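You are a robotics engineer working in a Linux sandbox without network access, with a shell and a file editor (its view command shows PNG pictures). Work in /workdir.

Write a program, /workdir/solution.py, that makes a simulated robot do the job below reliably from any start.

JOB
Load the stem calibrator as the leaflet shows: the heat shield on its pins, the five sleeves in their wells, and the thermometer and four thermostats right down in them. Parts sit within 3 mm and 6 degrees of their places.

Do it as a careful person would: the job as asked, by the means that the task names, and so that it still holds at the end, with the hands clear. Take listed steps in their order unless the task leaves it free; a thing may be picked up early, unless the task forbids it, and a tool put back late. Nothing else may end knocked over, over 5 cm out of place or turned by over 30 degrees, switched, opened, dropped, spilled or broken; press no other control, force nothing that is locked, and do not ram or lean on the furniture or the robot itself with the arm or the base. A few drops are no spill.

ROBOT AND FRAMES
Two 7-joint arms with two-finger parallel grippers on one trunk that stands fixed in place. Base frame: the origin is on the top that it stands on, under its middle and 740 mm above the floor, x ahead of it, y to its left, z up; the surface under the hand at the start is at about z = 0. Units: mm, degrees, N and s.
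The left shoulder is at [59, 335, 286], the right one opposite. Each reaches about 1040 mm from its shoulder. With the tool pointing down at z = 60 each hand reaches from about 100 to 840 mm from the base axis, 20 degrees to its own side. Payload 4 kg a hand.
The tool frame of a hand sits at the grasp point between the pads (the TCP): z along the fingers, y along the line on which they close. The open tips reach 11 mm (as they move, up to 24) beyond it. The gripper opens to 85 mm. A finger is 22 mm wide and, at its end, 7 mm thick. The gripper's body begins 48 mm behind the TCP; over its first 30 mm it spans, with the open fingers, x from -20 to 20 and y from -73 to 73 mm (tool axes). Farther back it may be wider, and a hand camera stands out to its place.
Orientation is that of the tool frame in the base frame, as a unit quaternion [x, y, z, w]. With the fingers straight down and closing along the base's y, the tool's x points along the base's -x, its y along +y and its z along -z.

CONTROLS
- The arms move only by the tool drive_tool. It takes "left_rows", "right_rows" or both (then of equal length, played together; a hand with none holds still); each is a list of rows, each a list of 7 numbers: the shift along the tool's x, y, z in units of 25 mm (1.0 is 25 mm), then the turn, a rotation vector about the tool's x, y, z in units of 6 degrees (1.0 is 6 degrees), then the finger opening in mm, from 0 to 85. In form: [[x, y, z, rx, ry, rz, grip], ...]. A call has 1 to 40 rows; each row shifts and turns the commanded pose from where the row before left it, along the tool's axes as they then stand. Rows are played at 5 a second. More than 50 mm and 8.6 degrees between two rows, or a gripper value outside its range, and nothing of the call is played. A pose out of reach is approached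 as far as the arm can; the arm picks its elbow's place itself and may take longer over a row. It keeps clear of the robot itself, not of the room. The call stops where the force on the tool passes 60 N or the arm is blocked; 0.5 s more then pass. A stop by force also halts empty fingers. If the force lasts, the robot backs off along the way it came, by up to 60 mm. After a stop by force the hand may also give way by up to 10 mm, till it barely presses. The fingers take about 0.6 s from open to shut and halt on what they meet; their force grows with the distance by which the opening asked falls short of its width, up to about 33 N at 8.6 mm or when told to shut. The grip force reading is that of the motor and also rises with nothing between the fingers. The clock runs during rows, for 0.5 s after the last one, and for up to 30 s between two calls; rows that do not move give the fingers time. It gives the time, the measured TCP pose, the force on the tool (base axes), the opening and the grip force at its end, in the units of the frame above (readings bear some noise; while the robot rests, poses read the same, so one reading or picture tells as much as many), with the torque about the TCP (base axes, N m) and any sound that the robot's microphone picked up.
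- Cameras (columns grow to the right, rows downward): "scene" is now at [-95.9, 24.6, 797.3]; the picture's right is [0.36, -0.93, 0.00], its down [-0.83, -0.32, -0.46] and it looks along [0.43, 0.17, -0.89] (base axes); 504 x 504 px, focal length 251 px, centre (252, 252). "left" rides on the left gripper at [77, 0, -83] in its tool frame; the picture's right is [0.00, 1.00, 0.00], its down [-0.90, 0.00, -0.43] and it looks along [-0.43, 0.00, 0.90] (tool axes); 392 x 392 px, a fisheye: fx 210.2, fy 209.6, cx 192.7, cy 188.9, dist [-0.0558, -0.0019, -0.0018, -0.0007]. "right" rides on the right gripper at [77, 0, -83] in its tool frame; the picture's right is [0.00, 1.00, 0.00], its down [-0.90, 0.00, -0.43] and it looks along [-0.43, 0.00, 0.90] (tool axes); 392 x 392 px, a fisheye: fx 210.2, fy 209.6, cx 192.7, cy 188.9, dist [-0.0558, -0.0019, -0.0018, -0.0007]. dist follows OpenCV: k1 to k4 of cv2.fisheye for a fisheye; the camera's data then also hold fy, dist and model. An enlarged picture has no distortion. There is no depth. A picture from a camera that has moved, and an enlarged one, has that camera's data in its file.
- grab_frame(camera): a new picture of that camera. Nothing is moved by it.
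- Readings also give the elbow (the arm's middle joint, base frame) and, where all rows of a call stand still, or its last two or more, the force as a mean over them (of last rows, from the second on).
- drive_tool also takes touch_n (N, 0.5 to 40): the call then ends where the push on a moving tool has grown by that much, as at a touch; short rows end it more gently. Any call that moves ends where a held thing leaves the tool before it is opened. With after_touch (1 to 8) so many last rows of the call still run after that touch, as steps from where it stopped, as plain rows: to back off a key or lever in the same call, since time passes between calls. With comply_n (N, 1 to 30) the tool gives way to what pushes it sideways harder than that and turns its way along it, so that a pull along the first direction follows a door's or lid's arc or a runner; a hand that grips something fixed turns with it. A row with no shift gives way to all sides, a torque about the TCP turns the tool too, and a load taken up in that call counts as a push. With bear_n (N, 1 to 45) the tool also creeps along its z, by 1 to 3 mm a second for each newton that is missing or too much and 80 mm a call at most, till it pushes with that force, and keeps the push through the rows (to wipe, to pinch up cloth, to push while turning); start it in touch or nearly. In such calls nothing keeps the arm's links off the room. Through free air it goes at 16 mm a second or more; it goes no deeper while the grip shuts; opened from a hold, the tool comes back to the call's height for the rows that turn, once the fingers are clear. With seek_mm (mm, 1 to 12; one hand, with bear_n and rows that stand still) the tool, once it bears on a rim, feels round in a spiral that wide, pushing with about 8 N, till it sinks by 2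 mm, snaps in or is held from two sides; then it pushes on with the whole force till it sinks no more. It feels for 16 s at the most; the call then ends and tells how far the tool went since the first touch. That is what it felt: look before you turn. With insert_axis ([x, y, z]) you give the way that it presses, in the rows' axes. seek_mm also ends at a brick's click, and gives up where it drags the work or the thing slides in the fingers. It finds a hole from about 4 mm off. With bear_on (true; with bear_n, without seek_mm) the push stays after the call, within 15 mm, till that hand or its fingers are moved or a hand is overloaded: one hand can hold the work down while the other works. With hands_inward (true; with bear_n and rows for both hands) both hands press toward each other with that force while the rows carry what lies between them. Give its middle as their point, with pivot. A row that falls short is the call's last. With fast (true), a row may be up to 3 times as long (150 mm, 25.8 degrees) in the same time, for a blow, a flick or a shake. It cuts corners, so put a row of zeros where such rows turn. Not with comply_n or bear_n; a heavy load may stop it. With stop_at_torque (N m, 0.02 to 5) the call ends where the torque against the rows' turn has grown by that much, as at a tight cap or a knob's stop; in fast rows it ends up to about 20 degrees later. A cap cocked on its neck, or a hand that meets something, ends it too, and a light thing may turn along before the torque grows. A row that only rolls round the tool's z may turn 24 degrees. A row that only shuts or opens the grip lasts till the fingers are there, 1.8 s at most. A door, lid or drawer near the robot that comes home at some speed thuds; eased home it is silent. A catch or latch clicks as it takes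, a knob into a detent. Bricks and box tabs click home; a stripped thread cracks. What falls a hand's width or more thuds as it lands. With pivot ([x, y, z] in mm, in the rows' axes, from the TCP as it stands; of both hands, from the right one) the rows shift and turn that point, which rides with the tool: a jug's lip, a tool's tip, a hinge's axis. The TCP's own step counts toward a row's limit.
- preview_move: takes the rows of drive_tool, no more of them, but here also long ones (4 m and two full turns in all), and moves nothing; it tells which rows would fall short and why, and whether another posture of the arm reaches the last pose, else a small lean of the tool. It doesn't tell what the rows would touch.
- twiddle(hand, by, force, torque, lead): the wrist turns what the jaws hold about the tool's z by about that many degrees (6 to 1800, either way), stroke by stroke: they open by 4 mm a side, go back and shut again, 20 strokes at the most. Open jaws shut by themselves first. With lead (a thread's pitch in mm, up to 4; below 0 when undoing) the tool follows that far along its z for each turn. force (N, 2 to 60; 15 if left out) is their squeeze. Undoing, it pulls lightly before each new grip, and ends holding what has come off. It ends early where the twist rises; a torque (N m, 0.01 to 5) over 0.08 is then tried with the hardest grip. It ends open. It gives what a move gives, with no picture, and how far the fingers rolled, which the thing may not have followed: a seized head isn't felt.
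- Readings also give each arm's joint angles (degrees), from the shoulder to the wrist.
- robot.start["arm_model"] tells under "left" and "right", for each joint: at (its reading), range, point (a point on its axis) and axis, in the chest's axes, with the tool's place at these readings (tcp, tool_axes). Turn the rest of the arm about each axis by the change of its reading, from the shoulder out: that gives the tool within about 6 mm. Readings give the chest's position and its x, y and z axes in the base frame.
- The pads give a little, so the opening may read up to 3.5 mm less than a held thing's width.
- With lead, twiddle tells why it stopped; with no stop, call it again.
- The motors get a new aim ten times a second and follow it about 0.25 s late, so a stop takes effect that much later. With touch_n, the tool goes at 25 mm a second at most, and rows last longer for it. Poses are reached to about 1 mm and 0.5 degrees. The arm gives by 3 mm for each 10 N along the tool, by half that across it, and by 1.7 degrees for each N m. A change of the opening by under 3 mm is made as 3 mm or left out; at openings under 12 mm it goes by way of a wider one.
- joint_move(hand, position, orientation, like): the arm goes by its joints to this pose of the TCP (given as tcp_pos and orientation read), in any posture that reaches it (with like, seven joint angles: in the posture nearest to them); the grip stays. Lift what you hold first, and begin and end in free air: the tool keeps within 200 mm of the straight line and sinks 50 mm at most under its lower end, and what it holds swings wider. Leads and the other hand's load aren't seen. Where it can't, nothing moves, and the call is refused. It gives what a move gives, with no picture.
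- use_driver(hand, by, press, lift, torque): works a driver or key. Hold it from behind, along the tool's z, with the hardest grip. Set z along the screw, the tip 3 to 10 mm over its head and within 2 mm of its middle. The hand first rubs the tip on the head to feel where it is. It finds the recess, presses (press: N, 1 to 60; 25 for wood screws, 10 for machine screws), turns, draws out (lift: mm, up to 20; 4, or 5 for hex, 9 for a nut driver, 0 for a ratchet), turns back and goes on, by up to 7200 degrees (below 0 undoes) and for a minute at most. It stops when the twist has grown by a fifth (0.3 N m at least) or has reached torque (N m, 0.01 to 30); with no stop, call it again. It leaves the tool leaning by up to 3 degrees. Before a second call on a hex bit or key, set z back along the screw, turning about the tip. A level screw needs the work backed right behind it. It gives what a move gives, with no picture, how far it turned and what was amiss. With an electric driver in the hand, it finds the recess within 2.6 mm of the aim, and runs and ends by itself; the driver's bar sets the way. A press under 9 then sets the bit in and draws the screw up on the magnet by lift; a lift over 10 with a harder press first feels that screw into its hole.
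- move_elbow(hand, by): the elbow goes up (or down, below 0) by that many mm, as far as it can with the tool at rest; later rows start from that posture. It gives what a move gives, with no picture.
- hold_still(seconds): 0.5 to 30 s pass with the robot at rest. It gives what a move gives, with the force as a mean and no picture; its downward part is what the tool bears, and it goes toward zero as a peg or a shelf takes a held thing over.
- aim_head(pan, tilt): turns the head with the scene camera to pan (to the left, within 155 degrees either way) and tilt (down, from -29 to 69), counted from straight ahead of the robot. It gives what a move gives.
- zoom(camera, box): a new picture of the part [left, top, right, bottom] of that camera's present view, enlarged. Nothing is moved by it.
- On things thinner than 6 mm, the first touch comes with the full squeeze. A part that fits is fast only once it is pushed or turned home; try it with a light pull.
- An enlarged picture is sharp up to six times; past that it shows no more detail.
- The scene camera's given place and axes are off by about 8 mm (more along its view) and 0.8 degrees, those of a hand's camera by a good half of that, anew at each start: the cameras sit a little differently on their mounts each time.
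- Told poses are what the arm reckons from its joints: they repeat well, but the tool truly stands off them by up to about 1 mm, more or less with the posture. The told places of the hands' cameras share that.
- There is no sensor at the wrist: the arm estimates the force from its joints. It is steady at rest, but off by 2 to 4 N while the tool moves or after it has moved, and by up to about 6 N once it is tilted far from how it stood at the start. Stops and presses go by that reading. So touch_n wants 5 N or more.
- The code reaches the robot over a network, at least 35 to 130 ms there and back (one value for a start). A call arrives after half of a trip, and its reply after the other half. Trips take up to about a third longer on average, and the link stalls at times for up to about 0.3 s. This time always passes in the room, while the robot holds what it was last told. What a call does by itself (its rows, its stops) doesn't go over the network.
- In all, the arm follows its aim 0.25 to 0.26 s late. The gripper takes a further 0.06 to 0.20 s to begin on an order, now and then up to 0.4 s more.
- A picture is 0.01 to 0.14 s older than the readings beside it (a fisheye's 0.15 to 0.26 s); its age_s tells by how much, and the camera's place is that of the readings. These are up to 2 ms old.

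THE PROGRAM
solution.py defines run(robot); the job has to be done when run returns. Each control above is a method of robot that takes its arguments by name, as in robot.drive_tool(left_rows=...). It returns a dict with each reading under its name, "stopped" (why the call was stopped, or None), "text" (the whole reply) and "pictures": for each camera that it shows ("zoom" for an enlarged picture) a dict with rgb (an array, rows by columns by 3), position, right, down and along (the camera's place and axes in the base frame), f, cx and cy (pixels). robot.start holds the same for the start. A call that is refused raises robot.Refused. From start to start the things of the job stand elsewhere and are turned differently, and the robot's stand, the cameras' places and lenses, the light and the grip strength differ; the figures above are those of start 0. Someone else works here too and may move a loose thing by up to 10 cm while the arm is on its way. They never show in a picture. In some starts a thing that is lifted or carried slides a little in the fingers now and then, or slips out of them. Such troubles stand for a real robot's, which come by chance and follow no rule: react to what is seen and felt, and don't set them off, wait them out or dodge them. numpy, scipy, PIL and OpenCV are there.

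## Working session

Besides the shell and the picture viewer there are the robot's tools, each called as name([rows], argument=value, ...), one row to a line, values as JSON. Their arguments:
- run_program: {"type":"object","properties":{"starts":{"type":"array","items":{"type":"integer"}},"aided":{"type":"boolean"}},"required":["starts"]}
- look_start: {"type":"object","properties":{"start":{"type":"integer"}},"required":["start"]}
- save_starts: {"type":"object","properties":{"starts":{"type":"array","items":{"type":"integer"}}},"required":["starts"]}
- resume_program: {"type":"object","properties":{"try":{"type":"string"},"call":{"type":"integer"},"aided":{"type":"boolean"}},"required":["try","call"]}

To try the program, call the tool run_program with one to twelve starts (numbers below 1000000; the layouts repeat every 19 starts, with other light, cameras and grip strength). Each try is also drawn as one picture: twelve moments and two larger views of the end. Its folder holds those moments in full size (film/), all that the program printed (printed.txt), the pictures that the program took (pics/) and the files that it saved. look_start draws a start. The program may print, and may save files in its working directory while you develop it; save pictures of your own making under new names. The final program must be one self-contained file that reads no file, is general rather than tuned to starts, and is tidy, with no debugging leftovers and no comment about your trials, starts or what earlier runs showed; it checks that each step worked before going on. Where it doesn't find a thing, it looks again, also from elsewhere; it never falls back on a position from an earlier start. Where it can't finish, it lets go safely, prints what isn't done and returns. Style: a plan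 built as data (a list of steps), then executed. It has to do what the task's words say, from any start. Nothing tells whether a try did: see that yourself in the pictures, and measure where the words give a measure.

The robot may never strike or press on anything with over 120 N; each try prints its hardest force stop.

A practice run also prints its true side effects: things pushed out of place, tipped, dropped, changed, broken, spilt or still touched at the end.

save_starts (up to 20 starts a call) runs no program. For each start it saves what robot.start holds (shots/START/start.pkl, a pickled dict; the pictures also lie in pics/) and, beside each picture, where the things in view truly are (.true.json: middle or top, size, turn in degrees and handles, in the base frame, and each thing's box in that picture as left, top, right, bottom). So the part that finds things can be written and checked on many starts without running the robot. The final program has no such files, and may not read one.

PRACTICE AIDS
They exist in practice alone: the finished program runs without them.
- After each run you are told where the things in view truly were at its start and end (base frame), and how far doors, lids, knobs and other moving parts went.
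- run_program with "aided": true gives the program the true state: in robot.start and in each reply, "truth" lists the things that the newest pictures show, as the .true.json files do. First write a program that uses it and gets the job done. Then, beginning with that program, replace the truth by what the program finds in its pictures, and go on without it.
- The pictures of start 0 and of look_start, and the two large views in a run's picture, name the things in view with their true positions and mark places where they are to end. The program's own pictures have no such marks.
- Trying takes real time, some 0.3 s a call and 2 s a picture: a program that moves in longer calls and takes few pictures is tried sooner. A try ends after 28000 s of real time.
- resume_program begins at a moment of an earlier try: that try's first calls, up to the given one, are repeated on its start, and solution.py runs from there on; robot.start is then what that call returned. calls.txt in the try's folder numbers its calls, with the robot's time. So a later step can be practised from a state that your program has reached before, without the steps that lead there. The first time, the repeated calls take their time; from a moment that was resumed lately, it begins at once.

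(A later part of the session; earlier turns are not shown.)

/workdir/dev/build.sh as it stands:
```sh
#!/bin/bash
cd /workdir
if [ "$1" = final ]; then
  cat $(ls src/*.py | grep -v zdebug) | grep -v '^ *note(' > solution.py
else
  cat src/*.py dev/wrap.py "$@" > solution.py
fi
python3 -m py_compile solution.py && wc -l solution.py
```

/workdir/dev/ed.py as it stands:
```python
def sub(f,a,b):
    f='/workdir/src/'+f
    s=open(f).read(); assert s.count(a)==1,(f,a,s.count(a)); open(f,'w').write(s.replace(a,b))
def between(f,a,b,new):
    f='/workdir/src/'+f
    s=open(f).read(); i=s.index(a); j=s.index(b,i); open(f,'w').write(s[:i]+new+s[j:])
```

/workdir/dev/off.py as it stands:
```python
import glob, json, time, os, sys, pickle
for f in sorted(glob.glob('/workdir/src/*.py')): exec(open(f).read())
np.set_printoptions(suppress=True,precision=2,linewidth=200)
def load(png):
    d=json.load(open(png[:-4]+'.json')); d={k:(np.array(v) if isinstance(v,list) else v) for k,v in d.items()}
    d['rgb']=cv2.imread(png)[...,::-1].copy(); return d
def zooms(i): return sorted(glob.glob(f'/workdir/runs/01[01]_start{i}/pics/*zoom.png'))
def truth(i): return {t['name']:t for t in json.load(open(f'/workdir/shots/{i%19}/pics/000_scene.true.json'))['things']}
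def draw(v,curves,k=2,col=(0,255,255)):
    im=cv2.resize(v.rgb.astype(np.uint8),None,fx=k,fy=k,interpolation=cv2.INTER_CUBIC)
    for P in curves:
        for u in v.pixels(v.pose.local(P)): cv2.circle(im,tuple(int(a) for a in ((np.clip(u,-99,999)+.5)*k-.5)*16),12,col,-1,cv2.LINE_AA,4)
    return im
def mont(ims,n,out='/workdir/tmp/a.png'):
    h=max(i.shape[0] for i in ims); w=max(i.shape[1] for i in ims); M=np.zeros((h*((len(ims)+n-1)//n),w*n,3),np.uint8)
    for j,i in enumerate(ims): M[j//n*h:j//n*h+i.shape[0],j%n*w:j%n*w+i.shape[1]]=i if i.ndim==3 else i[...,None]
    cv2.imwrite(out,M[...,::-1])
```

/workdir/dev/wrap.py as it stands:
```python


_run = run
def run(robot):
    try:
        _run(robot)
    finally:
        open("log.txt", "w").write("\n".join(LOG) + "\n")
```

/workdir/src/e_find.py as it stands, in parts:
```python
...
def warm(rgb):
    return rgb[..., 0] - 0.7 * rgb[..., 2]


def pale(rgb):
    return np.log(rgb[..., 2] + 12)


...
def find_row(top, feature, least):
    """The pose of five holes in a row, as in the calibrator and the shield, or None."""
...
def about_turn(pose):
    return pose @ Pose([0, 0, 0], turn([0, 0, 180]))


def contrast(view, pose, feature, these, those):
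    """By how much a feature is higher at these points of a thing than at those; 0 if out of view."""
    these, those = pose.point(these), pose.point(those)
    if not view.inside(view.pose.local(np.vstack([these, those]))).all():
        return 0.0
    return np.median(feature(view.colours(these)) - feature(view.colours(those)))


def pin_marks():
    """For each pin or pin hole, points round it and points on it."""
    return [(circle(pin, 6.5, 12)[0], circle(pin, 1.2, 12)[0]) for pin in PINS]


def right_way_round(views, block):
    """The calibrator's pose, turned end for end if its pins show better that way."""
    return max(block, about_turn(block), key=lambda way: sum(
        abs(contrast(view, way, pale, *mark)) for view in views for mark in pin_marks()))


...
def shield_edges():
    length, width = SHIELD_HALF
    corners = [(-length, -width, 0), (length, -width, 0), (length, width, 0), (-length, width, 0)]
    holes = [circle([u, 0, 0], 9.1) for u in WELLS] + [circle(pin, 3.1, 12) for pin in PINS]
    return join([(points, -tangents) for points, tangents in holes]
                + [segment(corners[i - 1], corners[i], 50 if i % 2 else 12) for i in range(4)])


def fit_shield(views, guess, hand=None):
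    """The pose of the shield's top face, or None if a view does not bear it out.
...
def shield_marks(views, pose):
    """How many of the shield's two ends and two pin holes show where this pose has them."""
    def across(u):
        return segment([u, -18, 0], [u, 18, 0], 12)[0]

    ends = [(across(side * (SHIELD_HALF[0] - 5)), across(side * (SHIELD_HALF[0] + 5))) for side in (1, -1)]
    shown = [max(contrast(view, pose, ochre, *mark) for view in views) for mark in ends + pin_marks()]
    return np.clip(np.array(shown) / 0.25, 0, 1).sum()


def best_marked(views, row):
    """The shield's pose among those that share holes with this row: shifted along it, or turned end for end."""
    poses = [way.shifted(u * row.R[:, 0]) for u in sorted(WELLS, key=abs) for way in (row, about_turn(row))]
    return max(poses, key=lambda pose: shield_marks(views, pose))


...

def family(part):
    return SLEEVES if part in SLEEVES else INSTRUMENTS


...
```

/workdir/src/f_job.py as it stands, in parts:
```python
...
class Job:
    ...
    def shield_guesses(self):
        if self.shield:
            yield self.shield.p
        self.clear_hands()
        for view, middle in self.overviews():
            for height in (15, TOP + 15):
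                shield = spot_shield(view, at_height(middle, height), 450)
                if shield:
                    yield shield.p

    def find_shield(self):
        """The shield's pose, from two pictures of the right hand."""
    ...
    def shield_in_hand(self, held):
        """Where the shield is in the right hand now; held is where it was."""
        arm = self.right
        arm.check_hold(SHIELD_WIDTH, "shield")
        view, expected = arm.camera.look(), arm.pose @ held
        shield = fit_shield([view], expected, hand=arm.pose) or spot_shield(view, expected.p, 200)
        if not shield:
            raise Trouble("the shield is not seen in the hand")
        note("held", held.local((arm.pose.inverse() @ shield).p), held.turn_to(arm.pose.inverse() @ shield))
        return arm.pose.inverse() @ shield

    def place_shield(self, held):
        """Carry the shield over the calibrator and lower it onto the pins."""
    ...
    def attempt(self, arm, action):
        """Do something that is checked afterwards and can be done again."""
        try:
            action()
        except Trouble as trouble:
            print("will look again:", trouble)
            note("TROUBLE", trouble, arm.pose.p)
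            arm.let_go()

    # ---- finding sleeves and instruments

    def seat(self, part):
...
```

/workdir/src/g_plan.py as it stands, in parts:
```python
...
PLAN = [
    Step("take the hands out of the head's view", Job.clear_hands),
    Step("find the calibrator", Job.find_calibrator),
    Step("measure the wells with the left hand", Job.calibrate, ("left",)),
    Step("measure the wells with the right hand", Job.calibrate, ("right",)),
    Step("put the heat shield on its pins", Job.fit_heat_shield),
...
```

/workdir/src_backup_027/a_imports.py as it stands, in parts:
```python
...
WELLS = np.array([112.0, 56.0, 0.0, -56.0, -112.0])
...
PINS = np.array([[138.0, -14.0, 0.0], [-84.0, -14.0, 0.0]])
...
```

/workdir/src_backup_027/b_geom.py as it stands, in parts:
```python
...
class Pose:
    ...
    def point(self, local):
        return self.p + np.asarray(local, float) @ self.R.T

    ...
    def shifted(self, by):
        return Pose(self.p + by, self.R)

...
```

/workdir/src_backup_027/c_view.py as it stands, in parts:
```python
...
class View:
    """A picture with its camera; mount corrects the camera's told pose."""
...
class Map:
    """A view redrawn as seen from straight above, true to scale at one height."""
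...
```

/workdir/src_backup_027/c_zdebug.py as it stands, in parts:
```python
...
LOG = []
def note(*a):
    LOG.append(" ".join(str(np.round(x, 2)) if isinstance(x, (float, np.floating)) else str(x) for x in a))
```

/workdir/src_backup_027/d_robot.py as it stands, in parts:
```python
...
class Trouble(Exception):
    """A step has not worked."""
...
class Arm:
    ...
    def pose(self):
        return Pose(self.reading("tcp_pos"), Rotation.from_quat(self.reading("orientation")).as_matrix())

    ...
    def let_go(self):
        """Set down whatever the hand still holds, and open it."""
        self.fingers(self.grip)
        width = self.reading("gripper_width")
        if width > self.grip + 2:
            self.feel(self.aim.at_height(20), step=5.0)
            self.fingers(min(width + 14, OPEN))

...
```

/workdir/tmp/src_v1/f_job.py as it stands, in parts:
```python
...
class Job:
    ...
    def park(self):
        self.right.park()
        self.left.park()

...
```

```bash
cd /workdir && python3 - <<'EOF'
exec(open('dev/ed.py').read())
sub('e_find.py','''    shown = [max(contrast(view, pose, ochre, *mark) for view in views) for mark in ends + pin_marks()]
''','''    marks = [(ochre, *mark) for mark in ends] + [(glow, *mark) for mark in pin_marks()]
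    shown = [max(contrast(view, pose, *mark) for view in views) for mark in marks]
''')
sub('e_find.py','''def pale(rgb):''','''def glow(rgb):
    return np.log(np.maximum(warm(rgb), 0) + 12)


def pale(rgb):''')
EOF
python3 dev/k1.py 'runs/028_*' 'runs/027_*' 'runs/024_*' 'runs/025_*' 'runs/026_*' | grep -v block
```

```text
   [185.4  220.49  14.42] -> [185.42 220.48  14.43] x [0.83 0.55] pair 4.00 other 2.03 shifted 0.16 | single 4.00 2.03 0.13
   [261.37  93.37  79.81] -> [261.38  93.36  79.81] x [0.71 0.71] pair 4.00 other 2.00 shifted 0.42 | single 4.00 2.00 0.20
   [163.77 214.2   14.89] -> [138.69 164.1   14.71] x [0.45 0.89] pair 4.00 other 2.01 shifted 0.72 | single 4.00 2.00 0.70
   [295.28 133.56  87.08] -> [295.29 133.58  87.07] x [-0.71 -0.71] pair 4.00 other 2.01 shifted 1.00 | single 4.00 2.00 0.48
   [296.05 133.92  87.06] -> [296.06 133.94  87.07] x [-0.71 -0.7 ] pair 3.55 other 2.01 shifted 1.00 | single 3.55 2.00 0.60
   [137.96 154.71  15.05] -> [137.95 154.71  15.06] x [0.71 0.71] pair 4.00 other 2.03 shifted 0.47 | single 4.00 2.00 0.43
   [150.31 158.88  14.62] -> [150.3  158.87  14.62] x [0.71 0.7 ] pair 4.00 other 2.31 shifted 1.06 | single 3.05 1.05 1.02
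   [192.93 196.02  14.67] -> [192.92 196.02  14.68] x [0.67 0.74] pair 4.00 other 2.01 shifted 0.83 | single 2.00 1.01 0.80
   [261.82  92.06  79.67] -> [261.81  92.06  79.68] x [0.7  0.71] pair 4.00 other 2.00 shifted 0.32 | single 4.00 2.00 0.22
   [131.45 165.76  14.34] -> [131.45 165.78  14.34] x [0.74 0.67] pair 4.00 other 2.01 shifted 0.70 | single 4.00 2.00 0.47
   [164.17 186.41  14.82] -> [164.18 186.43  14.81] x [0.73 0.68] pair 4.00 other 2.00 shifted 0.36 | single 2.00 1.00 0.30
   [261.85  92.71  79.72] -> [261.86  92.73  79.71] x [0.7  0.71] pair 4.00 other 2.00 shifted 0.28 | single 4.00 2.00 0.28
   [144.13 161.05  15.46] -> [144.11 161.05  15.46] x [0.71 0.7 ] pair 4.00 other 2.03 shifted 0.38 | single 4.00 2.00 0.36
   [261.92  92.89  79.81] -> [261.91  92.9   79.8 ] x [0.71 0.71] pair 4.00 other 2.00 shifted 0.26 | single 4.00 2.00 0.20
   [198.56 220.31  15.96] -> [198.57 220.32  15.96] x [0.81 0.59] pair 4.00 other 2.01 shifted 0.13 | single 4.00 2.01 0.09
   [262.08  93.19  79.69] -> [262.08  93.19  79.69] x [0.71 0.71] pair 4.00 other 2.00 shifted 0.27 | single 4.00 2.00 0.27
   [204.51 213.7   15.7 ] -> [204.53 213.7   15.71] x [0.87 0.49] pair 4.00 other 2.01 shifted 0.34 | single 4.00 2.01 0.25
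   [262.67  92.55  79.59] -> [262.69  92.55  79.59] x [0.71 0.71] pair 4.00 other 2.00 shifted 0.44 | single 4.00 2.00 0.07
   [145.55 153.26  17.22] -> [145.58 153.25  17.22] x [0.6 0.8] pair 4.00 other 2.01 shifted 1.23 | single 4.00 2.00 1.23
   [261.14  92.18  79.67] -> [261.16  92.18  79.68] x [0.71 0.71] pair 4.00 other 2.00 shifted 0.38 | single 4.00 2.00 0.32
   [201.46 218.19  15.62] -> [201.46 218.18  15.63] x [0.92 0.38] pair 4.00 other 2.40 shifted 0.12 | single 4.00 2.00 0.06
   [261.91  92.65  79.47] -> [261.91  92.64  79.47] x [0.71 0.71] pair 4.00 other 2.01 shifted 0.27 | single 4.00 2.01 0.12
   [202.47 210.46  15.67] -> [202.48 210.46  15.66] x [0.86 0.51] pair 3.00 other 1.01 shifted 0.07 | single 3.00 1.01 0.06
   [261.31  91.95  79.95] -> [261.31  91.95  79.95] x [0.71 0.71] pair 4.00 other 2.00 shifted 0.26 | single 4.00 2.00 0.14
   [178.45 147.44  16.93] -> [178.45 147.44  16.93] x [0.65 0.76] pair 4.00 other 2.02 shifted 0.65 | single 4.00 2.01 0.59
   [296.53 128.11  79.57] -> [296.52 128.11  79.57] x [0.7  0.71] pair 4.00 other 2.00 shifted 0.25 | single 4.00 2.00 0.23
   [158.75 146.66  17.85] -> [158.76 146.65  17.85] x [0.68 0.73] pair 4.00 other 2.06 shifted 0.66 | single 4.00 2.06 0.60
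   [261.89  92.25  79.81] -> [261.9   92.24  79.81] x [0.7  0.71] pair 3.96 other 2.00 shifted 0.34 | single 3.96 2.00 0.30
   [ 83.96 226.     7.6 ] -> [ 83.96 225.98   7.6 ] x [0.68 0.73] pair 4.00 other 2.36 shifted 0.29 | single 4.00 2.32 0.25
   [261.15  91.32  79.52] -> [261.15  91.29  79.52] x [0.71 0.71] pair 4.00 other 2.01 shifted 0.16 | single 4.00 2.01 0.10
   [128.92 267.02   7.4 ] -> [186.82 163.75  17.83] x [0.65 0.76] pair 4.00 other 2.00 shifted 0.32 | single 4.00 2.00 0.16
   [215.55 320.12   9.02] -> [229.88 221.91  17.  ] x [0.78 0.62] pair 4.00 other 2.02 shifted 0.21 | single 4.00 2.02 0.21
   [259.93  92.31  79.74] -> [259.92  92.32  79.75] x [0.71 0.71] pair 4.00 other 2.00 shifted 0.37 | single 4.00 2.00 0.31
   [102.87 271.7    7.36] -> [158.08 195.96  14.13] x [0.9  0.44] pair 4.00 other 2.23 shifted 0.23 | single 4.00 2.01 0.22
   [130.12 264.     8.24] -> [186.66 163.33  17.89] x [0.65 0.76] pair 4.00 other 2.00 shifted 0.38 | single 4.00 2.00 0.19
   [262.71  91.81  79.63] -> [262.71  91.79  79.62] x [0.7  0.71] pair 4.00 other 2.00 shifted 0.20 | single 4.00 2.00 0.17
   [101.65 272.41   5.16] no fit [269.03 118.76 -19.4 ]
   [149.25 289.9    6.49] no fit [308.38 230.89  -2.24]
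   [262.54  91.61  79.75] -> [262.55  91.6   79.75] x [0.7  0.71] pair 4.00 other 2.00 shifted 0.21 | single 4.00 2.00 0.15
   [192.78 160.12  17.78] -> [192.78 160.11  17.78] x [0.74 0.67] pair 4.00 other 2.01 shifted 1.47 | single 4.00 2.00 0.72
   [261.47  92.32  79.38] -> [261.46  92.3   79.38] x [0.71 0.71] pair 4.00 other 2.00 shifted 0.22 | single 4.00 2.00 0.22
   [131.68 165.68  14.59] -> [131.69 165.68  14.6 ] x [0.74 0.67] pair 4.00 other 2.01 shifted 0.33 | single 4.00 2.00 0.25
   [144.6  244.85   8.06] -> [144.6  244.85   8.06] x [0.75 0.67] pair 4.00 other 2.02 shifted 0.34 | single 2.00 1.02 0.17
   [144.89 244.46   8.06] -> [144.9  244.46   8.06] x [0.75 0.67] pair 4.00 other 2.03 shifted 0.29 | single 4.00 2.00 0.14
   [183.11 221.9   12.8 ] -> [183.12 221.9   12.8 ] x [0.75 0.66] pair 4.00 other 2.41 shifted 0.34 | single 3.00 2.00 0.31
   [261.94  92.36  79.73] -> [261.95  92.36  79.73] x [0.7  0.71] pair 4.00 other 2.01 shifted 0.35 | single 4.00 2.01 0.24
   [145.43 159.53  15.28] -> [145.41 159.53  15.29] x [0.71 0.7 ] pair 4.00 other 2.00 shifted 0.23 | single 4.00 2.00 0.18
   [262.46  92.64  79.86] -> [262.44  92.64  79.87] x [0.71 0.71] pair 4.00 other 2.01 shifted 0.15 | single 4.00 2.01 0.11
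   [210.23 201.53  18.06] -> [210.21 201.52  18.06] x [0.73 0.68] pair 4.00 other 2.04 shifted 0.48 | single 4.00 2.04 0.48
   [262.26  93.07  79.51] -> [262.24  93.07  79.52] x [0.71 0.71] pair 4.00 other 2.08 shifted 0.23 | single 4.00 2.05 0.20
   [173.68 172.73  17.94] -> [173.69 172.74  17.94] x [0.74 0.67] pair 4.00 other 2.01 shifted 0.65 | single 4.00 2.01 0.57
   [297.87 126.2   79.65] -> [297.86 126.22  79.59] x [0.71 0.71] pair 4.00 other 2.00 shifted 0.25 | single 4.00 2.00 0.05
   [198.06 218.65  15.75] -> [198.07 218.64  15.75] x [0.81 0.59] pair 4.00 other 2.04 shifted 0.10 | single 4.00 2.04 0.08
   [261.16  91.53  79.69] -> [261.17  91.52  79.69] x [0.71 0.71] pair 4.00 other 2.00 shifted 0.30 | single 4.00 2.00 0.25
   [147.03 153.32  17.27] -> [147.01 153.32  17.27] x [0.6 0.8] pair 4.00 other 2.09 shifted 0.47 | single 4.00 2.02 0.45
   [262.81  92.44  79.83] -> [262.79  92.44  79.83] x [0.71 0.7 ] pair 4.00 other 2.02 shifted 0.20 | single 4.00 2.02 0.12
   [201.52 217.18  15.89] -> [201.51 217.19  15.89] x [0.92 0.38] pair 4.00 other 2.05 shifted 0.09 | single 4.00 2.05 0.06
   [210.27 198.87  17.8 ] -> [210.25 198.87  17.79] x [0.74 0.67] pair 4.00 other 2.32 shifted 0.83 | single 3.01 1.33 0.33
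   [262.19  91.2   79.25] -> [262.18  91.21  79.25] x [0.71 0.71] pair 4.00 other 2.00 shifted 0.23 | single 4.00 2.00 0.23
   [186.66 164.15  17.88] -> [186.64 164.16  17.87] x [0.65 0.76] pair 4.00 other 2.01 shifted 0.42 | single 4.00 2.01 0.40
   [262.9   92.34  79.39] -> [262.88  92.34  79.4 ] x [0.71 0.71] pair 4.00 other 2.01 shifted 0.14 | single 4.00 2.01 0.12
   [202.75 211.93  15.71] -> [202.75 211.93  15.71] x [0.86 0.52] pair 4.00 other 2.00 shifted 0.20 | single 4.00 2.00 0.16
   [262.01  92.53  79.6 ] -> [262.02  92.53  79.6 ] x [0.71 0.71] pair 4.00 other 2.00 shifted 0.23 | single 4.00 2.00 0.12
   [145.03 159.45  15.35] -> [145.04 159.46  15.34] x [0.71 0.7 ] pair 4.00 other 2.01 shifted 0.24 | single 4.00 2.01 0.17
   [157.8  176.63  14.93] -> [197.37 216.28  14.8 ] x [0.71 0.71] pair 2.00 other 1.01 shifted 1.09 | single 2.00 1.00 0.16
   [210.13 201.38  17.93] -> [210.12 201.39  17.93] x [0.73 0.68] pair 4.00 other 2.02 shifted 0.38 | single 4.00 2.02 0.38
   [209.43 202.23  17.79] -> [209.42 202.24  17.79] x [0.72 0.69] pair 4.00 other 2.01 shifted 0.19 | single 4.00 2.01 0.19
   [262.62  92.75  79.41] -> [262.61  92.76  79.4 ] x [0.71 0.71] pair 4.00 other 2.00 shifted 0.21 | single 4.00 2.00 0.12
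   [147.14 153.36  17.44] -> [147.14 153.38  17.44] x [0.6 0.8] pair 4.00 other 2.10 shifted 0.47 | single 4.00 2.01 0.43
   [263.02  92.48  79.8 ] -> [263.02  92.5   79.79] x [0.71 0.71] pair 4.00 other 2.02 shifted 0.32 | single 4.00 2.02 0.20
```

```bash
cd /workdir && python3 - <<'EOF'
exec(open('dev/ed.py').read())
between('e_find.py','def best_marked(','def family(','''def same_holes(row):
    """The poses that share holes with this row: shifted along it, or turned end for end."""
    return [way.shifted(u * row.R[:, 0]) for u in sorted(WELLS, key=abs) for way in (row, about_turn(row))]


def spot_shield(view, near, half):
    """The shield in one picture, at about the height of the point near."""
    row = find_row(Map(view, near, half, 1.5), ochre, 0.15)
    return row and max(same_holes(fit_shield([view], row) or row), key=lambda pose: shield_marks([view], pose))


''')
sub('f_job.py','''                if shield:
                    self.shield = right_way_round([first, second], shield, ochre)
                    return self.shield
''','''                note("marks", shield and shield_marks([first, second], shield))
                if shield and shield_marks([first, second], shield) > 2.8:
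                    self.shield = shield
                    return shield
''')
sub('f_job.py','''        shield = fit_shield([view], expected, hand=arm.pose) or spot_shield(view, expected.p, 200)
        if not shield:
            raise Trouble("the shield is not seen in the hand")
''','''        shield = fit_shield([view], expected, hand=arm.pose)
        if not shield:
            row = spot_shield(view, expected.p, 200)
            if not row:
                raise Trouble("the shield is not seen in the hand")
            shield = min(same_holes(row), key=lambda pose: np.linalg.norm(pose.point(PINS) - expected.point(PINS)))
''')
sub('f_job.py','''            arm.let_go()

''','''            arm.let_go()
            arm.park()

''')
EOF
dev/build.sh; sed -n 40,52p runs/028_start103/calls.txt; sed -n 76,82p runs/028_start103/calls.txt
```

```text
1172 solution.py
40 75.6 s drive_tool
41 76.8 s drive_tool
42 77.9 s drive_tool
43 79.9 s drive_tool
44 81.7 s drive_tool
45 82.8 s drive_tool
46 82.9 s grab_frame
47 84.5 s drive_tool
48 84.5 s grab_frame
49 86.2 s drive_tool
50 87.8 s drive_tool
51 90.2 s drive_tool
52 90.2 s grab_frame
76 121.7 s grab_frame
77 122.9 s drive_tool
78 125.2 s drive_tool
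79 127.1 s drive_tool
80 128.9 s drive_tool
81 128.9 s grab_frame
82 130.1 s drive_tool
```

resume_program(try="028_start103", call=123)

```text
start 103: the program ran to its end; ended at 198 s after 17 calls; force stops 0; side effects: none; picture: runs/029_start103/film.png
truly, at the start (base frame, mm): heat shield middle [145.0, 159.0, 12.0], turned -135.0 degrees; green well sleeve middle [426.0, 244.0, 41.0], turned -135.0 degrees; white well sleeve middle [506.0, 323.0, 41.0], turned -135.0 degrees; red well sleeve middle [466.0, 284.0, 41.0], turned -135.0 degrees; black well sleeve middle [452.0, 337.0, 41.0], turned -135.0 degrees; purple well sleeve middle [412.0, 298.0, 41.0], turned -135.0 degrees; reference thermometer middle [30.0, -152.0, 53.0], turned -135.0 degrees; orange stem thermostat middle [70.0, -112.0, 57.0], turned -135.0 degrees; yellow stem thermostat middle [16.0, -98.0, 57.0], turned -135.0 degrees; blue stem thermostat middle [56.0, -59.0, 57.0], turned -135.0 degrees; green stem thermostat middle [110.0, -73.0, 57.0], turned -135.0 degrees; calibrator leaflet middle [474.0, 39.0, 133.0], turned -126.0 degrees
truly, at the end (base frame, mm): heat shield middle [220.0, 53.0, 85.0], turned 46.0 degrees; green well sleeve middle [426.0, 244.0, 41.0], turned -135.0 degrees; white well sleeve middle [506.0, 323.0, 41.0], turned -135.0 degrees; red well sleeve middle [466.0, 284.0, 41.0], turned -135.0 degrees; black well sleeve middle [452.0, 337.0, 41.0], turned -135.0 degrees; purple well sleeve middle [412.0, 298.0, 41.0], turned -135.0 degrees; reference thermometer middle [30.0, -152.0, 53.0], turned -135.0 degrees; orange stem thermostat middle [70.0, -112.0, 57.0], turned -135.0 degrees; yellow stem thermostat middle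 [16.0, -98.0, 57.0], turned -135.0 degrees; blue stem thermostat middle [56.0, -59.0, 57.0], turned -135.0 degrees; green stem thermostat middle [110.0, -73.0, 57.0], turned -135.0 degrees
Stopped: the left camera does not make out the wells
Not done: measure the wells with the left hand
Not done: measure the wells with the right hand
Not done: put the heat shield on its pins
Not done: find the sleeves
Not done: find the instruments
Not done: put the white sleeve into its well
Not done: put the green sleeve into its well
Not done: put the black sleeve into its well
Not done: put the red sleeve into its well
Not done: put the purple sleeve into its well
Not done: put the orange thermostat into its sleeve
Not done: put the blue thermostat into its sleeve
Not done: put the reference thermometer into its sleeve
Not done: put the yellow thermostat into its sleeve
Not done: put the green thermostat into its sleeve
Not done: have the dial of the orange thermostat face the front
Not done: have the dial of the blue thermostat face the front
Not done: have the dial of the reference thermometer face the front
Not done: have the dial of the yellow thermostat face the front
Not done: have the dial of the green thermostat face the front
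Not done: look the loaded calibrator over
Not done: take the hands clear
```

resume_program(try="028_start103", call=50)

```text
start 103: the program ran to its end; ended at 526 s after 320 calls; force stops 0; side effects: none; picture: runs/030_start103/film.png
truly, at the start (base frame, mm): heat shield middle [145.0, 159.0, 12.0], turned -135.0 degrees; green well sleeve middle [426.0, 244.0, 41.0], turned -135.0 degrees; white well sleeve middle [506.0, 323.0, 41.0], turned -135.0 degrees; red well sleeve middle [466.0, 284.0, 41.0], turned -135.0 degrees; black well sleeve middle [452.0, 337.0, 41.0], turned -135.0 degrees; purple well sleeve middle [412.0, 298.0, 41.0], turned -135.0 degrees; reference thermometer middle [30.0, -152.0, 53.0], turned -135.0 degrees; orange stem thermostat middle [70.0, -112.0, 57.0], turned -135.0 degrees; yellow stem thermostat middle [16.0, -98.0, 57.0], turned -135.0 degrees; blue stem thermostat middle [56.0, -59.0, 57.0], turned -135.0 degrees; green stem thermostat middle [110.0, -73.0, 57.0], turned -135.0 degrees; calibrator leaflet middle [474.0, 39.0, 133.0], turned -126.0 degrees
truly, at the end (base frame, mm): heat shield middle [262.0, 92.0, 76.0], turned -135.0 degrees; green well sleeve middle [302.0, 132.0, 57.0], turned -135.0 degrees; white well sleeve middle [341.0, 171.0, 57.0], turned -135.0 degrees; red well sleeve middle [222.0, 52.0, 57.0], turned -135.0 degrees; black well sleeve middle [262.0, 91.0, 57.0], turned -145.0 degrees; purple well sleeve middle [182.0, 13.0, 57.0], turned -135.0 degrees; reference thermometer middle [262.0, 91.0, 70.0], turned -135.0 degrees; orange stem thermostat middle [342.0, 171.0, 74.0], turned -135.0 degrees; yellow stem thermostat middle [223.0, 52.0, 74.0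], turned -136.0 degrees; blue stem thermostat middle [302.0, 132.0, 74.0], turned -135.0 degrees; green stem thermostat middle [182.0, 13.0, 74.0], turned -135.0 degrees
will look again: the left arm was stopped: stopped in row 5 (left hand): the held thing left the tool; the commanded pose is now the measured one
The calibrator is loaded.
```

```bash
cd /workdir && ls runs | tail -3 && cat > dev/x7.py <<'EOF'


_find = Job.find_shield
def _wrong_once(self):
    shield = _find(self)
    if not hasattr(self, "fooled"):
        self.fooled = True
        return about_turn(shield)
    return shield
Job.find_shield = _wrong_once
PLAN[:] = PLAN[:5] + PLAN[-1:]
EOF
dev/build.sh dev/x7.py
```

```text
028_start108
029_start103
030_start103
1183 solution.py
```

run_program(starts=[103,104,105,109], aided=true)

```text
start 103: the program ran to its end; ended at 287 s after 173 calls; force stops 0; side effects: none; picture: runs/031_start103/film.png
truly, at the start (base frame, mm): heat shield middle [145.0, 159.0, 12.0], turned -135.0 degrees; green well sleeve middle [426.0, 244.0, 41.0], turned -135.0 degrees; white well sleeve middle [506.0, 323.0, 41.0], turned -135.0 degrees; red well sleeve middle [466.0, 284.0, 41.0], turned -135.0 degrees; black well sleeve middle [452.0, 337.0, 41.0], turned -135.0 degrees; purple well sleeve middle [412.0, 298.0, 41.0], turned -135.0 degrees; reference thermometer middle [30.0, -152.0, 53.0], turned -135.0 degrees; orange stem thermostat middle [70.0, -112.0, 57.0], turned -135.0 degrees; yellow stem thermostat middle [16.0, -98.0, 57.0], turned -135.0 degrees; blue stem thermostat middle [56.0, -59.0, 57.0], turned -135.0 degrees; green stem thermostat middle [110.0, -73.0, 57.0], turned -135.0 degrees; calibrator leaflet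 middle [474.0, 39.0, 133.0], turned -126.0 degrees
truly, at the end (base frame, mm): heat shield middle [262.0, 92.0, 76.0], turned -135.0 degrees; green well sleeve middle [426.0, 244.0, 41.0], turned -135.0 degrees; white well sleeve middle [506.0, 323.0, 41.0], turned -135.0 degrees; red well sleeve middle [466.0, 284.0, 41.0], turned -135.0 degrees; black well sleeve middle [452.0, 337.0, 41.0], turned -135.0 degrees; purple well sleeve middle [412.0, 298.0, 41.0], turned -135.0 degrees; reference thermometer middle [30.0, -152.0, 53.0], turned -135.0 degrees; orange stem thermostat middle [70.0, -112.0, 57.0], turned -135.0 degrees; yellow stem thermostat middle [16.0, -98.0, 57.0], turned -135.0 degrees; blue stem thermostat middle [56.0, -59.0, 57.0], turned -135.0 degrees; green stem thermostat middle [110.0, -73.0, 57.0], turned -135.0 degrees
will look again: the shield does not go onto its pins
will look again: the shield is not where it was
will look again: the right arm was stopped: stopped in row 22 (right hand): the held thing left the tool; the commanded pose is now the measured one
The calibrator is loaded.

start 104: the program ran to its end; ended at 217 s after 134 calls; force stops 0; side effects: none; picture: runs/031_start104/film.png
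truly, at the start (base frame, mm): heat shield middle [210.0, 201.0, 14.0], turned -137.0 degrees; green well sleeve middle [426.0, 244.0, 41.0], turned -135.0 degrees; white well sleeve middle [506.0, 323.0, 41.0], turned -135.0 degrees; red well sleeve middle [466.0, 284.0, 41.0], turned -135.0 degrees; black well sleeve middle [452.0, 337.0, 41.0], turned -135.0 degrees; purple well sleeve middle [412.0, 298.0, 41.0], turned -135.0 degrees; reference thermometer middle [30.0, -152.0, 53.0], turned -135.0 degrees; orange stem thermostat middle [70.0, -112.0, 57.0], turned -135.0 degrees; yellow stem thermostat middle [16.0, -98.0, 57.0], turned -135.0 degrees; blue stem thermostat middle [56.0, -59.0, 57.0], turned -135.0 degrees; green stem thermostat middle [110.0, -73.0, 57.0], turned -135.0 degrees; calibrator leaflet middle [496.0, 22.0, 133.0], turned -147.0 degrees
truly, at the end (base frame, mm): heat shield middle [261.0, 92.0, 76.0], turned -135.0 degrees; green well sleeve middle [426.0, 244.0, 41.0], turned -135.0 degrees; white well sleeve middle [506.0, 323.0, 41.0], turned -135.0 degrees; red well sleeve middle [466.0, 284.0, 41.0], turned -135.0 degrees; black well sleeve middle [452.0, 337.0, 41.0], turned -135.0 degrees; purple well sleeve middle [412.0, 298.0, 41.0], turned -135.0 degrees; reference thermometer middle [30.0, -152.0, 53.0], turned -135.0 degrees; orange stem thermostat middle [70.0, -112.0, 57.0], turned -135.0 degrees; yellow stem thermostat middle [16.0, -98.0, 57.0], turned -135.0 degrees; blue stem thermostat middle [56.0, -59.0, 57.0], turned -135.0 degrees; green stem thermostat middle [110.0, -73.0, 57.0], turned -135.0 degrees
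will look again: the shield does not go onto its pins
The calibrator is loaded.

start 105: the program ran to its end; ended at 223 s after 136 calls; force stops 0; side effects: none; picture: runs/031_start105/film.png
truly, at the start (base frame, mm): heat shield middle [173.0, 174.0, 14.0], turned -138.0 degrees; green well sleeve middle [462.0, 279.0, 41.0], turned -135.0 degrees; white well sleeve middle [541.0, 359.0, 41.0], turned -135.0 degrees; red well sleeve middle [501.0, 319.0, 41.0], turned -135.0 degrees; black well sleeve middle [487.0, 373.0, 41.0], turned -135.0 degrees; purple well sleeve middle [448.0, 333.0, 41.0], turned -135.0 degrees; reference thermometer middle [66.0, -117.0, 53.0], turned -135.0 degrees; orange stem thermostat middle [105.0, -77.0, 57.0], turned -135.0 degrees; yellow stem thermostat middle [52.0, -63.0, 57.0], turned -135.0 degrees; blue stem thermostat middle [91.0, -23.0, 57.0], turned -135.0 degrees; green stem thermostat middle [145.0, -37.0, 57.0], turned -135.0 degrees; calibrator leaflet middle [527.0, -58.0, 133.0], turned -146.0 degrees
truly, at the end (base frame, mm): heat shield middle [297.0, 127.0, 76.0], turned -135.0 degrees; green well sleeve middle [462.0, 279.0, 41.0], turned -135.0 degrees; white well sleeve middle [541.0, 359.0, 41.0], turned -135.0 degrees; red well sleeve middle [501.0, 319.0, 41.0], turned -135.0 degrees; black well sleeve middle [487.0, 373.0, 41.0], turned -135.0 degrees; purple well sleeve middle [448.0, 333.0, 41.0], turned -135.0 degrees; reference thermometer middle [66.0, -117.0, 53.0], turned -135.0 degrees; orange stem thermostat middle [105.0, -77.0, 57.0], turned -135.0 degrees; yellow stem thermostat middle [52.0, -63.0, 57.0], turned -135.0 degrees; blue stem thermostat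 middle [91.0, -23.0, 57.0], turned -135.0 degrees; green stem thermostat middle [145.0, -37.0, 57.0], turned -135.0 degrees
will look again: the shield does not go onto its pins
The calibrator is loaded.

start 109: the program ran to its end; ended at 165 s after 99 calls; force stops 1, the hardest at 69 N; side effects: none; picture: runs/031_start109/film.png
truly, at the start (base frame, mm): heat shield middle [202.0, 218.0, 12.0], turned -157.0 degrees; green well sleeve middle [426.0, 244.0, 41.0], turned -135.0 degrees; white well sleeve middle [506.0, 323.0, 41.0], turned -135.0 degrees; red well sleeve middle [466.0, 284.0, 41.0], turned -135.0 degrees; black well sleeve middle [452.0, 337.0, 41.0], turned -135.0 degrees; purple well sleeve middle [412.0, 298.0, 41.0], turned -135.0 degrees; reference thermometer middle [30.0, -152.0, 53.0], turned -135.0 degrees; orange stem thermostat middle [70.0, -112.0, 57.0], turned -135.0 degrees; yellow stem thermostat middle [16.0, -98.0, 57.0], turned -135.0 degrees; blue stem thermostat middle [56.0, -59.0, 57.0], turned -135.0 degrees; green stem thermostat middle [110.0, -73.0, 57.0], turned -135.0 degrees; calibrator leaflet middle [429.0, -81.0, 133.0], turned -123.0 degrees
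truly, at the end (base frame, mm): heat shield middle [261.0, 93.0, 84.0], turned 45.0 degrees; green well sleeve middle [426.0, 244.0, 41.0], turned -135.0 degrees; white well sleeve middle [506.0, 323.0, 41.0], turned -135.0 degrees; red well sleeve middle [466.0, 284.0, 41.0], turned -135.0 degrees; black well sleeve middle [452.0, 337.0, 41.0], turned -135.0 degrees; purple well sleeve middle [412.0, 298.0, 41.0], turned -135.0 degrees; reference thermometer middle [30.0, -152.0, 53.0], turned -135.0 degrees; orange stem thermostat middle [70.0, -112.0, 57.0], turned -135.0 degrees; yellow stem thermostat middle [16.0, -98.0, 57.0], turned -135.0 degrees; blue stem thermostat middle [56.0, -59.0, 57.0], turned -135.0 degrees; green stem thermostat middle [110.0, -73.0, 57.0], turned -135.0 degrees; calibrator leaflet middle [507.0, -165.0, 133.0], turned -135.0 degrees
will look again: the shield does not go onto its pins
Stopped: the right arm was stopped: stopped in row 13 (right hand): the force on the tool passed its limit at 69 N (the readings are from after the stop); the commanded pose is now the measured one
Not done: put the heat shield on its pins
Not done: take the hands clear
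```

View /workdir/runs/031_start109/film.png

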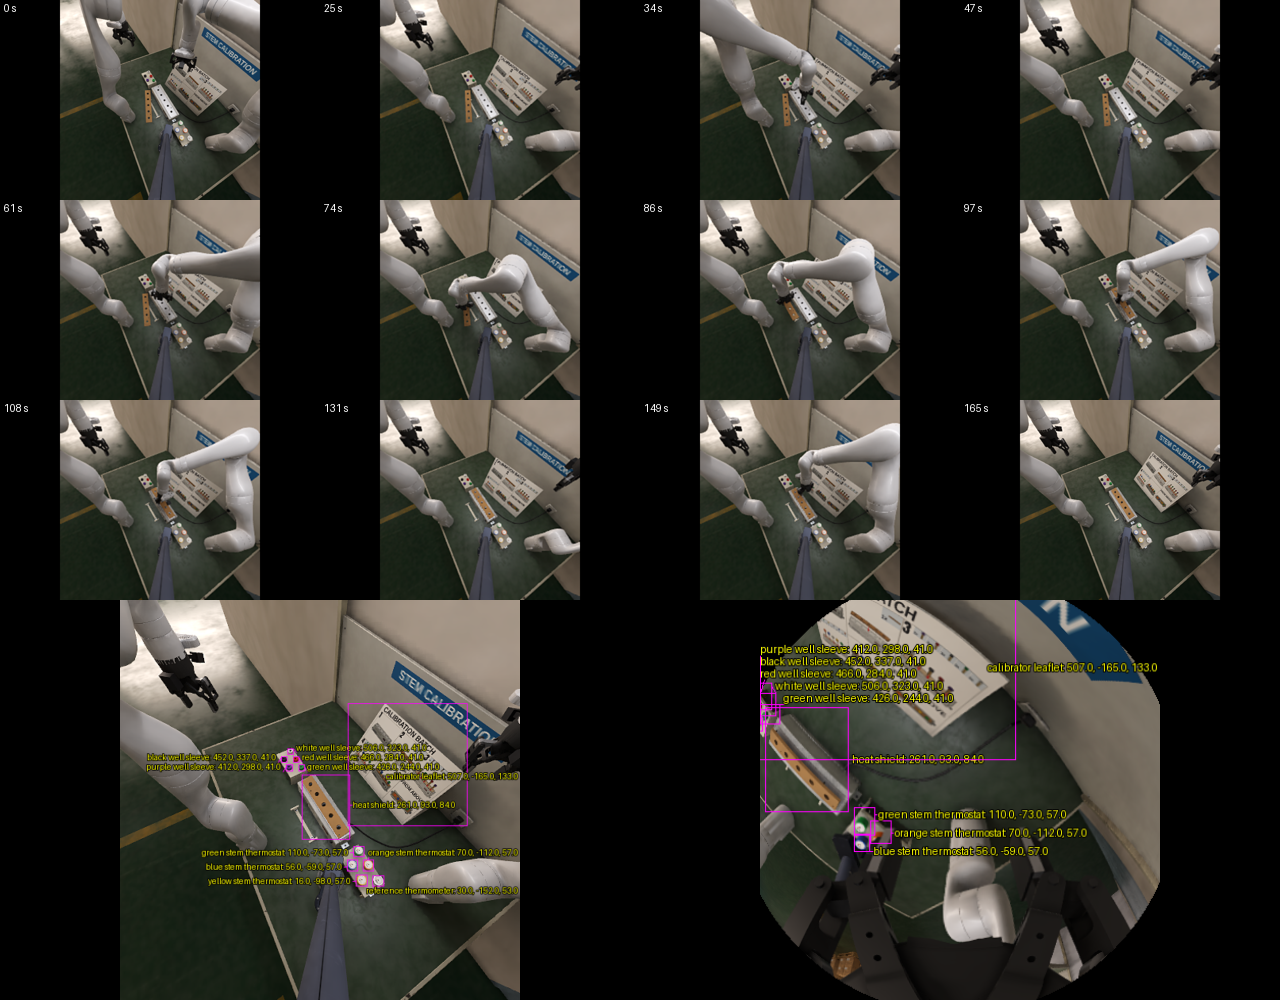

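```bash
cd /workdir && grep -v fit_shield runs/031_start109/log.txt | cut -c1-200; sed -n '45,$p' runs/031_start109/calls.txt | tr '\n' ';'; ls runs/031_start109/film
```

```text
calibrate left [260.78  91.44  72.  ] [0.71 0.71 0.  ] [ 1.12 -5.02 -7.4   0.06  0.38 -0.24] 0.97 -4.77
calibrate right [261.99  91.11  72.  ] [0.71 0.7  0.  ] [ 0.82 -1.48  3.07  0.08 -0.19  0.5 ] 0.98 4.62
marks 4.0
shield at [201.79 216.9   15.37] [ 45.96 131.65 -64.63] [ -4.04   3.41 157.51]
shield grasp 0 0 0.0
shield down [-0.55  0.49  0.36]
held [ 0.33 -0.13  0.95] [-0.46 -0.41  0.02]
held [0.16 0.12 0.09] [-0.38 -0.59  0.29]
held [ 0.1  -0.31  0.09] [-0.09 -0.06 -0.12]
held [ 0.21  0.08 -0.24] [-0.05  0.1   0.14]
held [-1.29 -1.94  0.26] [ 0.05  0.34 -0.23]
held [ 0.54  0.23 -0.42] [0.07 0.03 0.09]
shield placed [-0.   -0.14 12.64] [1.4, 0.6, -0.3]
held [-0.04 -0.14 -0.14] [-0.11 -0.04  0.05]
held [-0.21  0.08  0.41] [ 0.14 -0.04 -0.05]
shield placed [-0.44  0.01 12.89] [1.5, -0.3, 0.8]
held [0.12 0.32 0.  ] [-0.2   0.13 -0.04]
held [ 0.1  -0.11 -0.08] [ 0.2  -0.01  0.02]
shield placed [ 0.28 -0.6  12.92] [0.7, -0.2, 0.2]
held [-0.33 -0.11 -0.13] [0.04 0.24 0.03]
held [-0.05 -0.13 -0.02] [0.16 0.03 0.06]
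shield placed [-0.13  0.68 12.76] [0.8, -0.1, -1.6]
held [ 0.39  0.31 -0.01] [-0.15  0.18 -0.07]
TROUBLE the shield does not go onto its pins [261.8  92.5 121.8]
marks None
45 80.9 s grab_frame;46 82.3 s drive_tool;47 82.4 s grab_frame;48 84.0 s drive_tool;49 84.0 s grab_frame;50 86.2 s drive_tool;51 86.3 s grab_frame;52 92.2 s drive_tool;53 92.2 s grab_frame;54 93.6 s drive_tool;55 93.7 s grab_frame;56 94.9 s drive_tool;57 96.0 s drive_tool;58 97.2 s drive_tool;59 98.8 s drive_tool;60 100.2 s drive_tool;61 100.3 s grab_frame;62 101.5 s drive_tool;63 101.5 s grab_frame;64 102.7 s drive_tool;65 104.4 s drive_tool;66 105.8 s drive_tool;67 105.8 s grab_frame;68 107.0 s drive_tool;69 107.1 s grab_frame;70 108.3 s drive_tool;71 110.1 s drive_tool;72 111.4 s drive_tool;73 111.5 s grab_frame;74 112.7 s drive_tool;75 113.8 s drive_tool;76 115.0 s drive_tool;77 115.1 s grab_frame;78 116.3 s drive_tool;79 117.4 s drive_tool;80 118.6 s drive_tool;81 120.3 s drive_tool;82 121.6 s drive_tool;83 121.7 s grab_frame;84 123.3 s drive_tool;85 124.9 s drive_tool;86 126.7 s drive_tool;87 131.4 s drive_tool;88 140.9 s joint_move;89 146.3 s drive_tool;90 146.4 s grab_frame;91 149.0 s drive_tool;92 149.1 s grab_frame;93 150.9 s drive_tool;94 151.0 s grab_frame;95 154.8 s drive_tool;96 156.8 s drive_tool;97 159.9 s drive_tool;98 163.5 s joint_move;99 165.1 s drive_tool;00_0s.png
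01_25s.png
02_34s.png
03_47s.png
04_61s.png
05_74s.png
06_86s.png
07_97s.png
08_108s.png
09_131s.png
10_149s.png
11_165s.png
```

```bash
cd /workdir && tail -22 runs/031_start109/log.txt | cut -c1-160; ls runs/031_start109/pics/*right.png | tail -4; cat > dev/k2.py <<'EOF'
exec(open('/workdir/dev/off.py').read())
d='/workdir/runs/031_start109'
m=np.array([0.82,-1.48,3.07,0.08,-0.19,0.5])
V=[View(load(p),m) for p in sorted(glob.glob(d+'/pics/*_right.png'))[-3:]]
ims=[]
for v,g in zip(V,[np.array([201.8,216.9,15.4]),np.array([261,93,88.]),np.array([261,93,88.])]):
    LOG.clear()
    row=find_row(Map(v,g,280,1.5),ochre,0.15)
    s=spot_shield(v,g,280)
    print(v.told.p,row and row.p,s and s.p,s and shield_marks([v],s),LOG)
    ims.append(draw(v,[s.point(shield_edges()[0])] if s else []))
mont(ims,3)
EOF
python3 dev/k2.py
```

```text
   fit_shield [ 0.1  -0.11 -0.08  0.2  -0.01  0.02] [0.9]
   fit_shield [ 0.11 -0.1  -0.07  0.38 -0.01  0.03] [0.91]
held [ 0.1  -0.11 -0.08] [ 0.2  -0.01  0.02]
shield placed [ 0.28 -0.6  12.92] [0.7, -0.2, 0.2]
   fit_shield [-0.33 -0.11 -0.13  0.04  0.24  0.03] [0.88]
   fit_shield [-0.33 -0.11 -0.14  0.01  0.25  0.03] [0.87]
held [-0.33 -0.11 -0.13] [0.04 0.24 0.03]
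   fit_shield [-0.05 -0.13 -0.02  0.16  0.03  0.06] [0.91]
   fit_shield [-0.05 -0.14 -0.02  0.36  0.04  0.06] [0.91]
held [-0.05 -0.13 -0.02] [0.16 0.03 0.06]
shield placed [-0.13  0.68 12.76] [0.8, -0.1, -1.6]
   fit_shield [ 0.39  0.31 -0.01 -0.15  0.18 -0.07] [0.89]
   fit_shield [ 0.4   0.31 -0.01 -0.34  0.18 -0.08] [0.88]
held [ 0.39  0.31 -0.01] [-0.15  0.18 -0.07]
TROUBLE the shield does not go onto its pins [261.8  92.5 121.8]
   fit_shield [ 3.53 -1.12  2.43 -0.35 -1.29  0.75] [0.12]
   fit_shield [ 3.44  0.7   3.67 -7.75 -2.26  1.17] [0.2]
   fit_shield [ 1.61 -4.1  -1.66 -0.81  1.01  0.03] [0.09 0.05]
   fit_shield [ 4.78  4.48  8.6  -6.5   0.47 -0.79] [0.21 0.17]
marks None
   fit_shield [ 0.32  0.27 -1.24 -0.01 -0.57  0.56] [0.05]
   fit_shield [-1.89 -0.16  0.38  5.94  0.96  0.48] [0.08]
runs/031_start109/pics/100_right.png
runs/031_start109/pics/109_right.png
runs/031_start109/pics/112_right.png
runs/031_start109/pics/114_right.png
[207.1 278.5 239.3] [292.5   84.53  10.9 ] [331.75 124.47  10.9 ] 0.15371786 ['   fit_shield [ 1.58 -0.99  1.69 -0.52 -0.31  0.88] [0.11]', '   fit_shield [ 3.25  0.59  3.5  -7.67 -2.39  1.28] [0.21]']
[393.9 142.2 203.3] [321.72 114.82  75.57] [400.23 194.7   75.57] 1.0265773683786392 ['   fit_shield [-1.39  1.09 -2.11 -0.12  0.4  -0.66] [0.18]', '   fit_shield [-1.32  1.07 -0.46  3.83  3.04 -0.61] [0.2]']
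[337.1 184.5 233.3] [273.29  62.92  90.78] [313.23 102.17  90.78] 0.13113288581371307 ['   fit_shield [ 0.33 -2.39  0.28 -0.04 -0.8   0.35] [0.1]', '   fit_shield [  2.13  -1.74   5.01 -15.21  -0.82   0.35] [0.12]']
```

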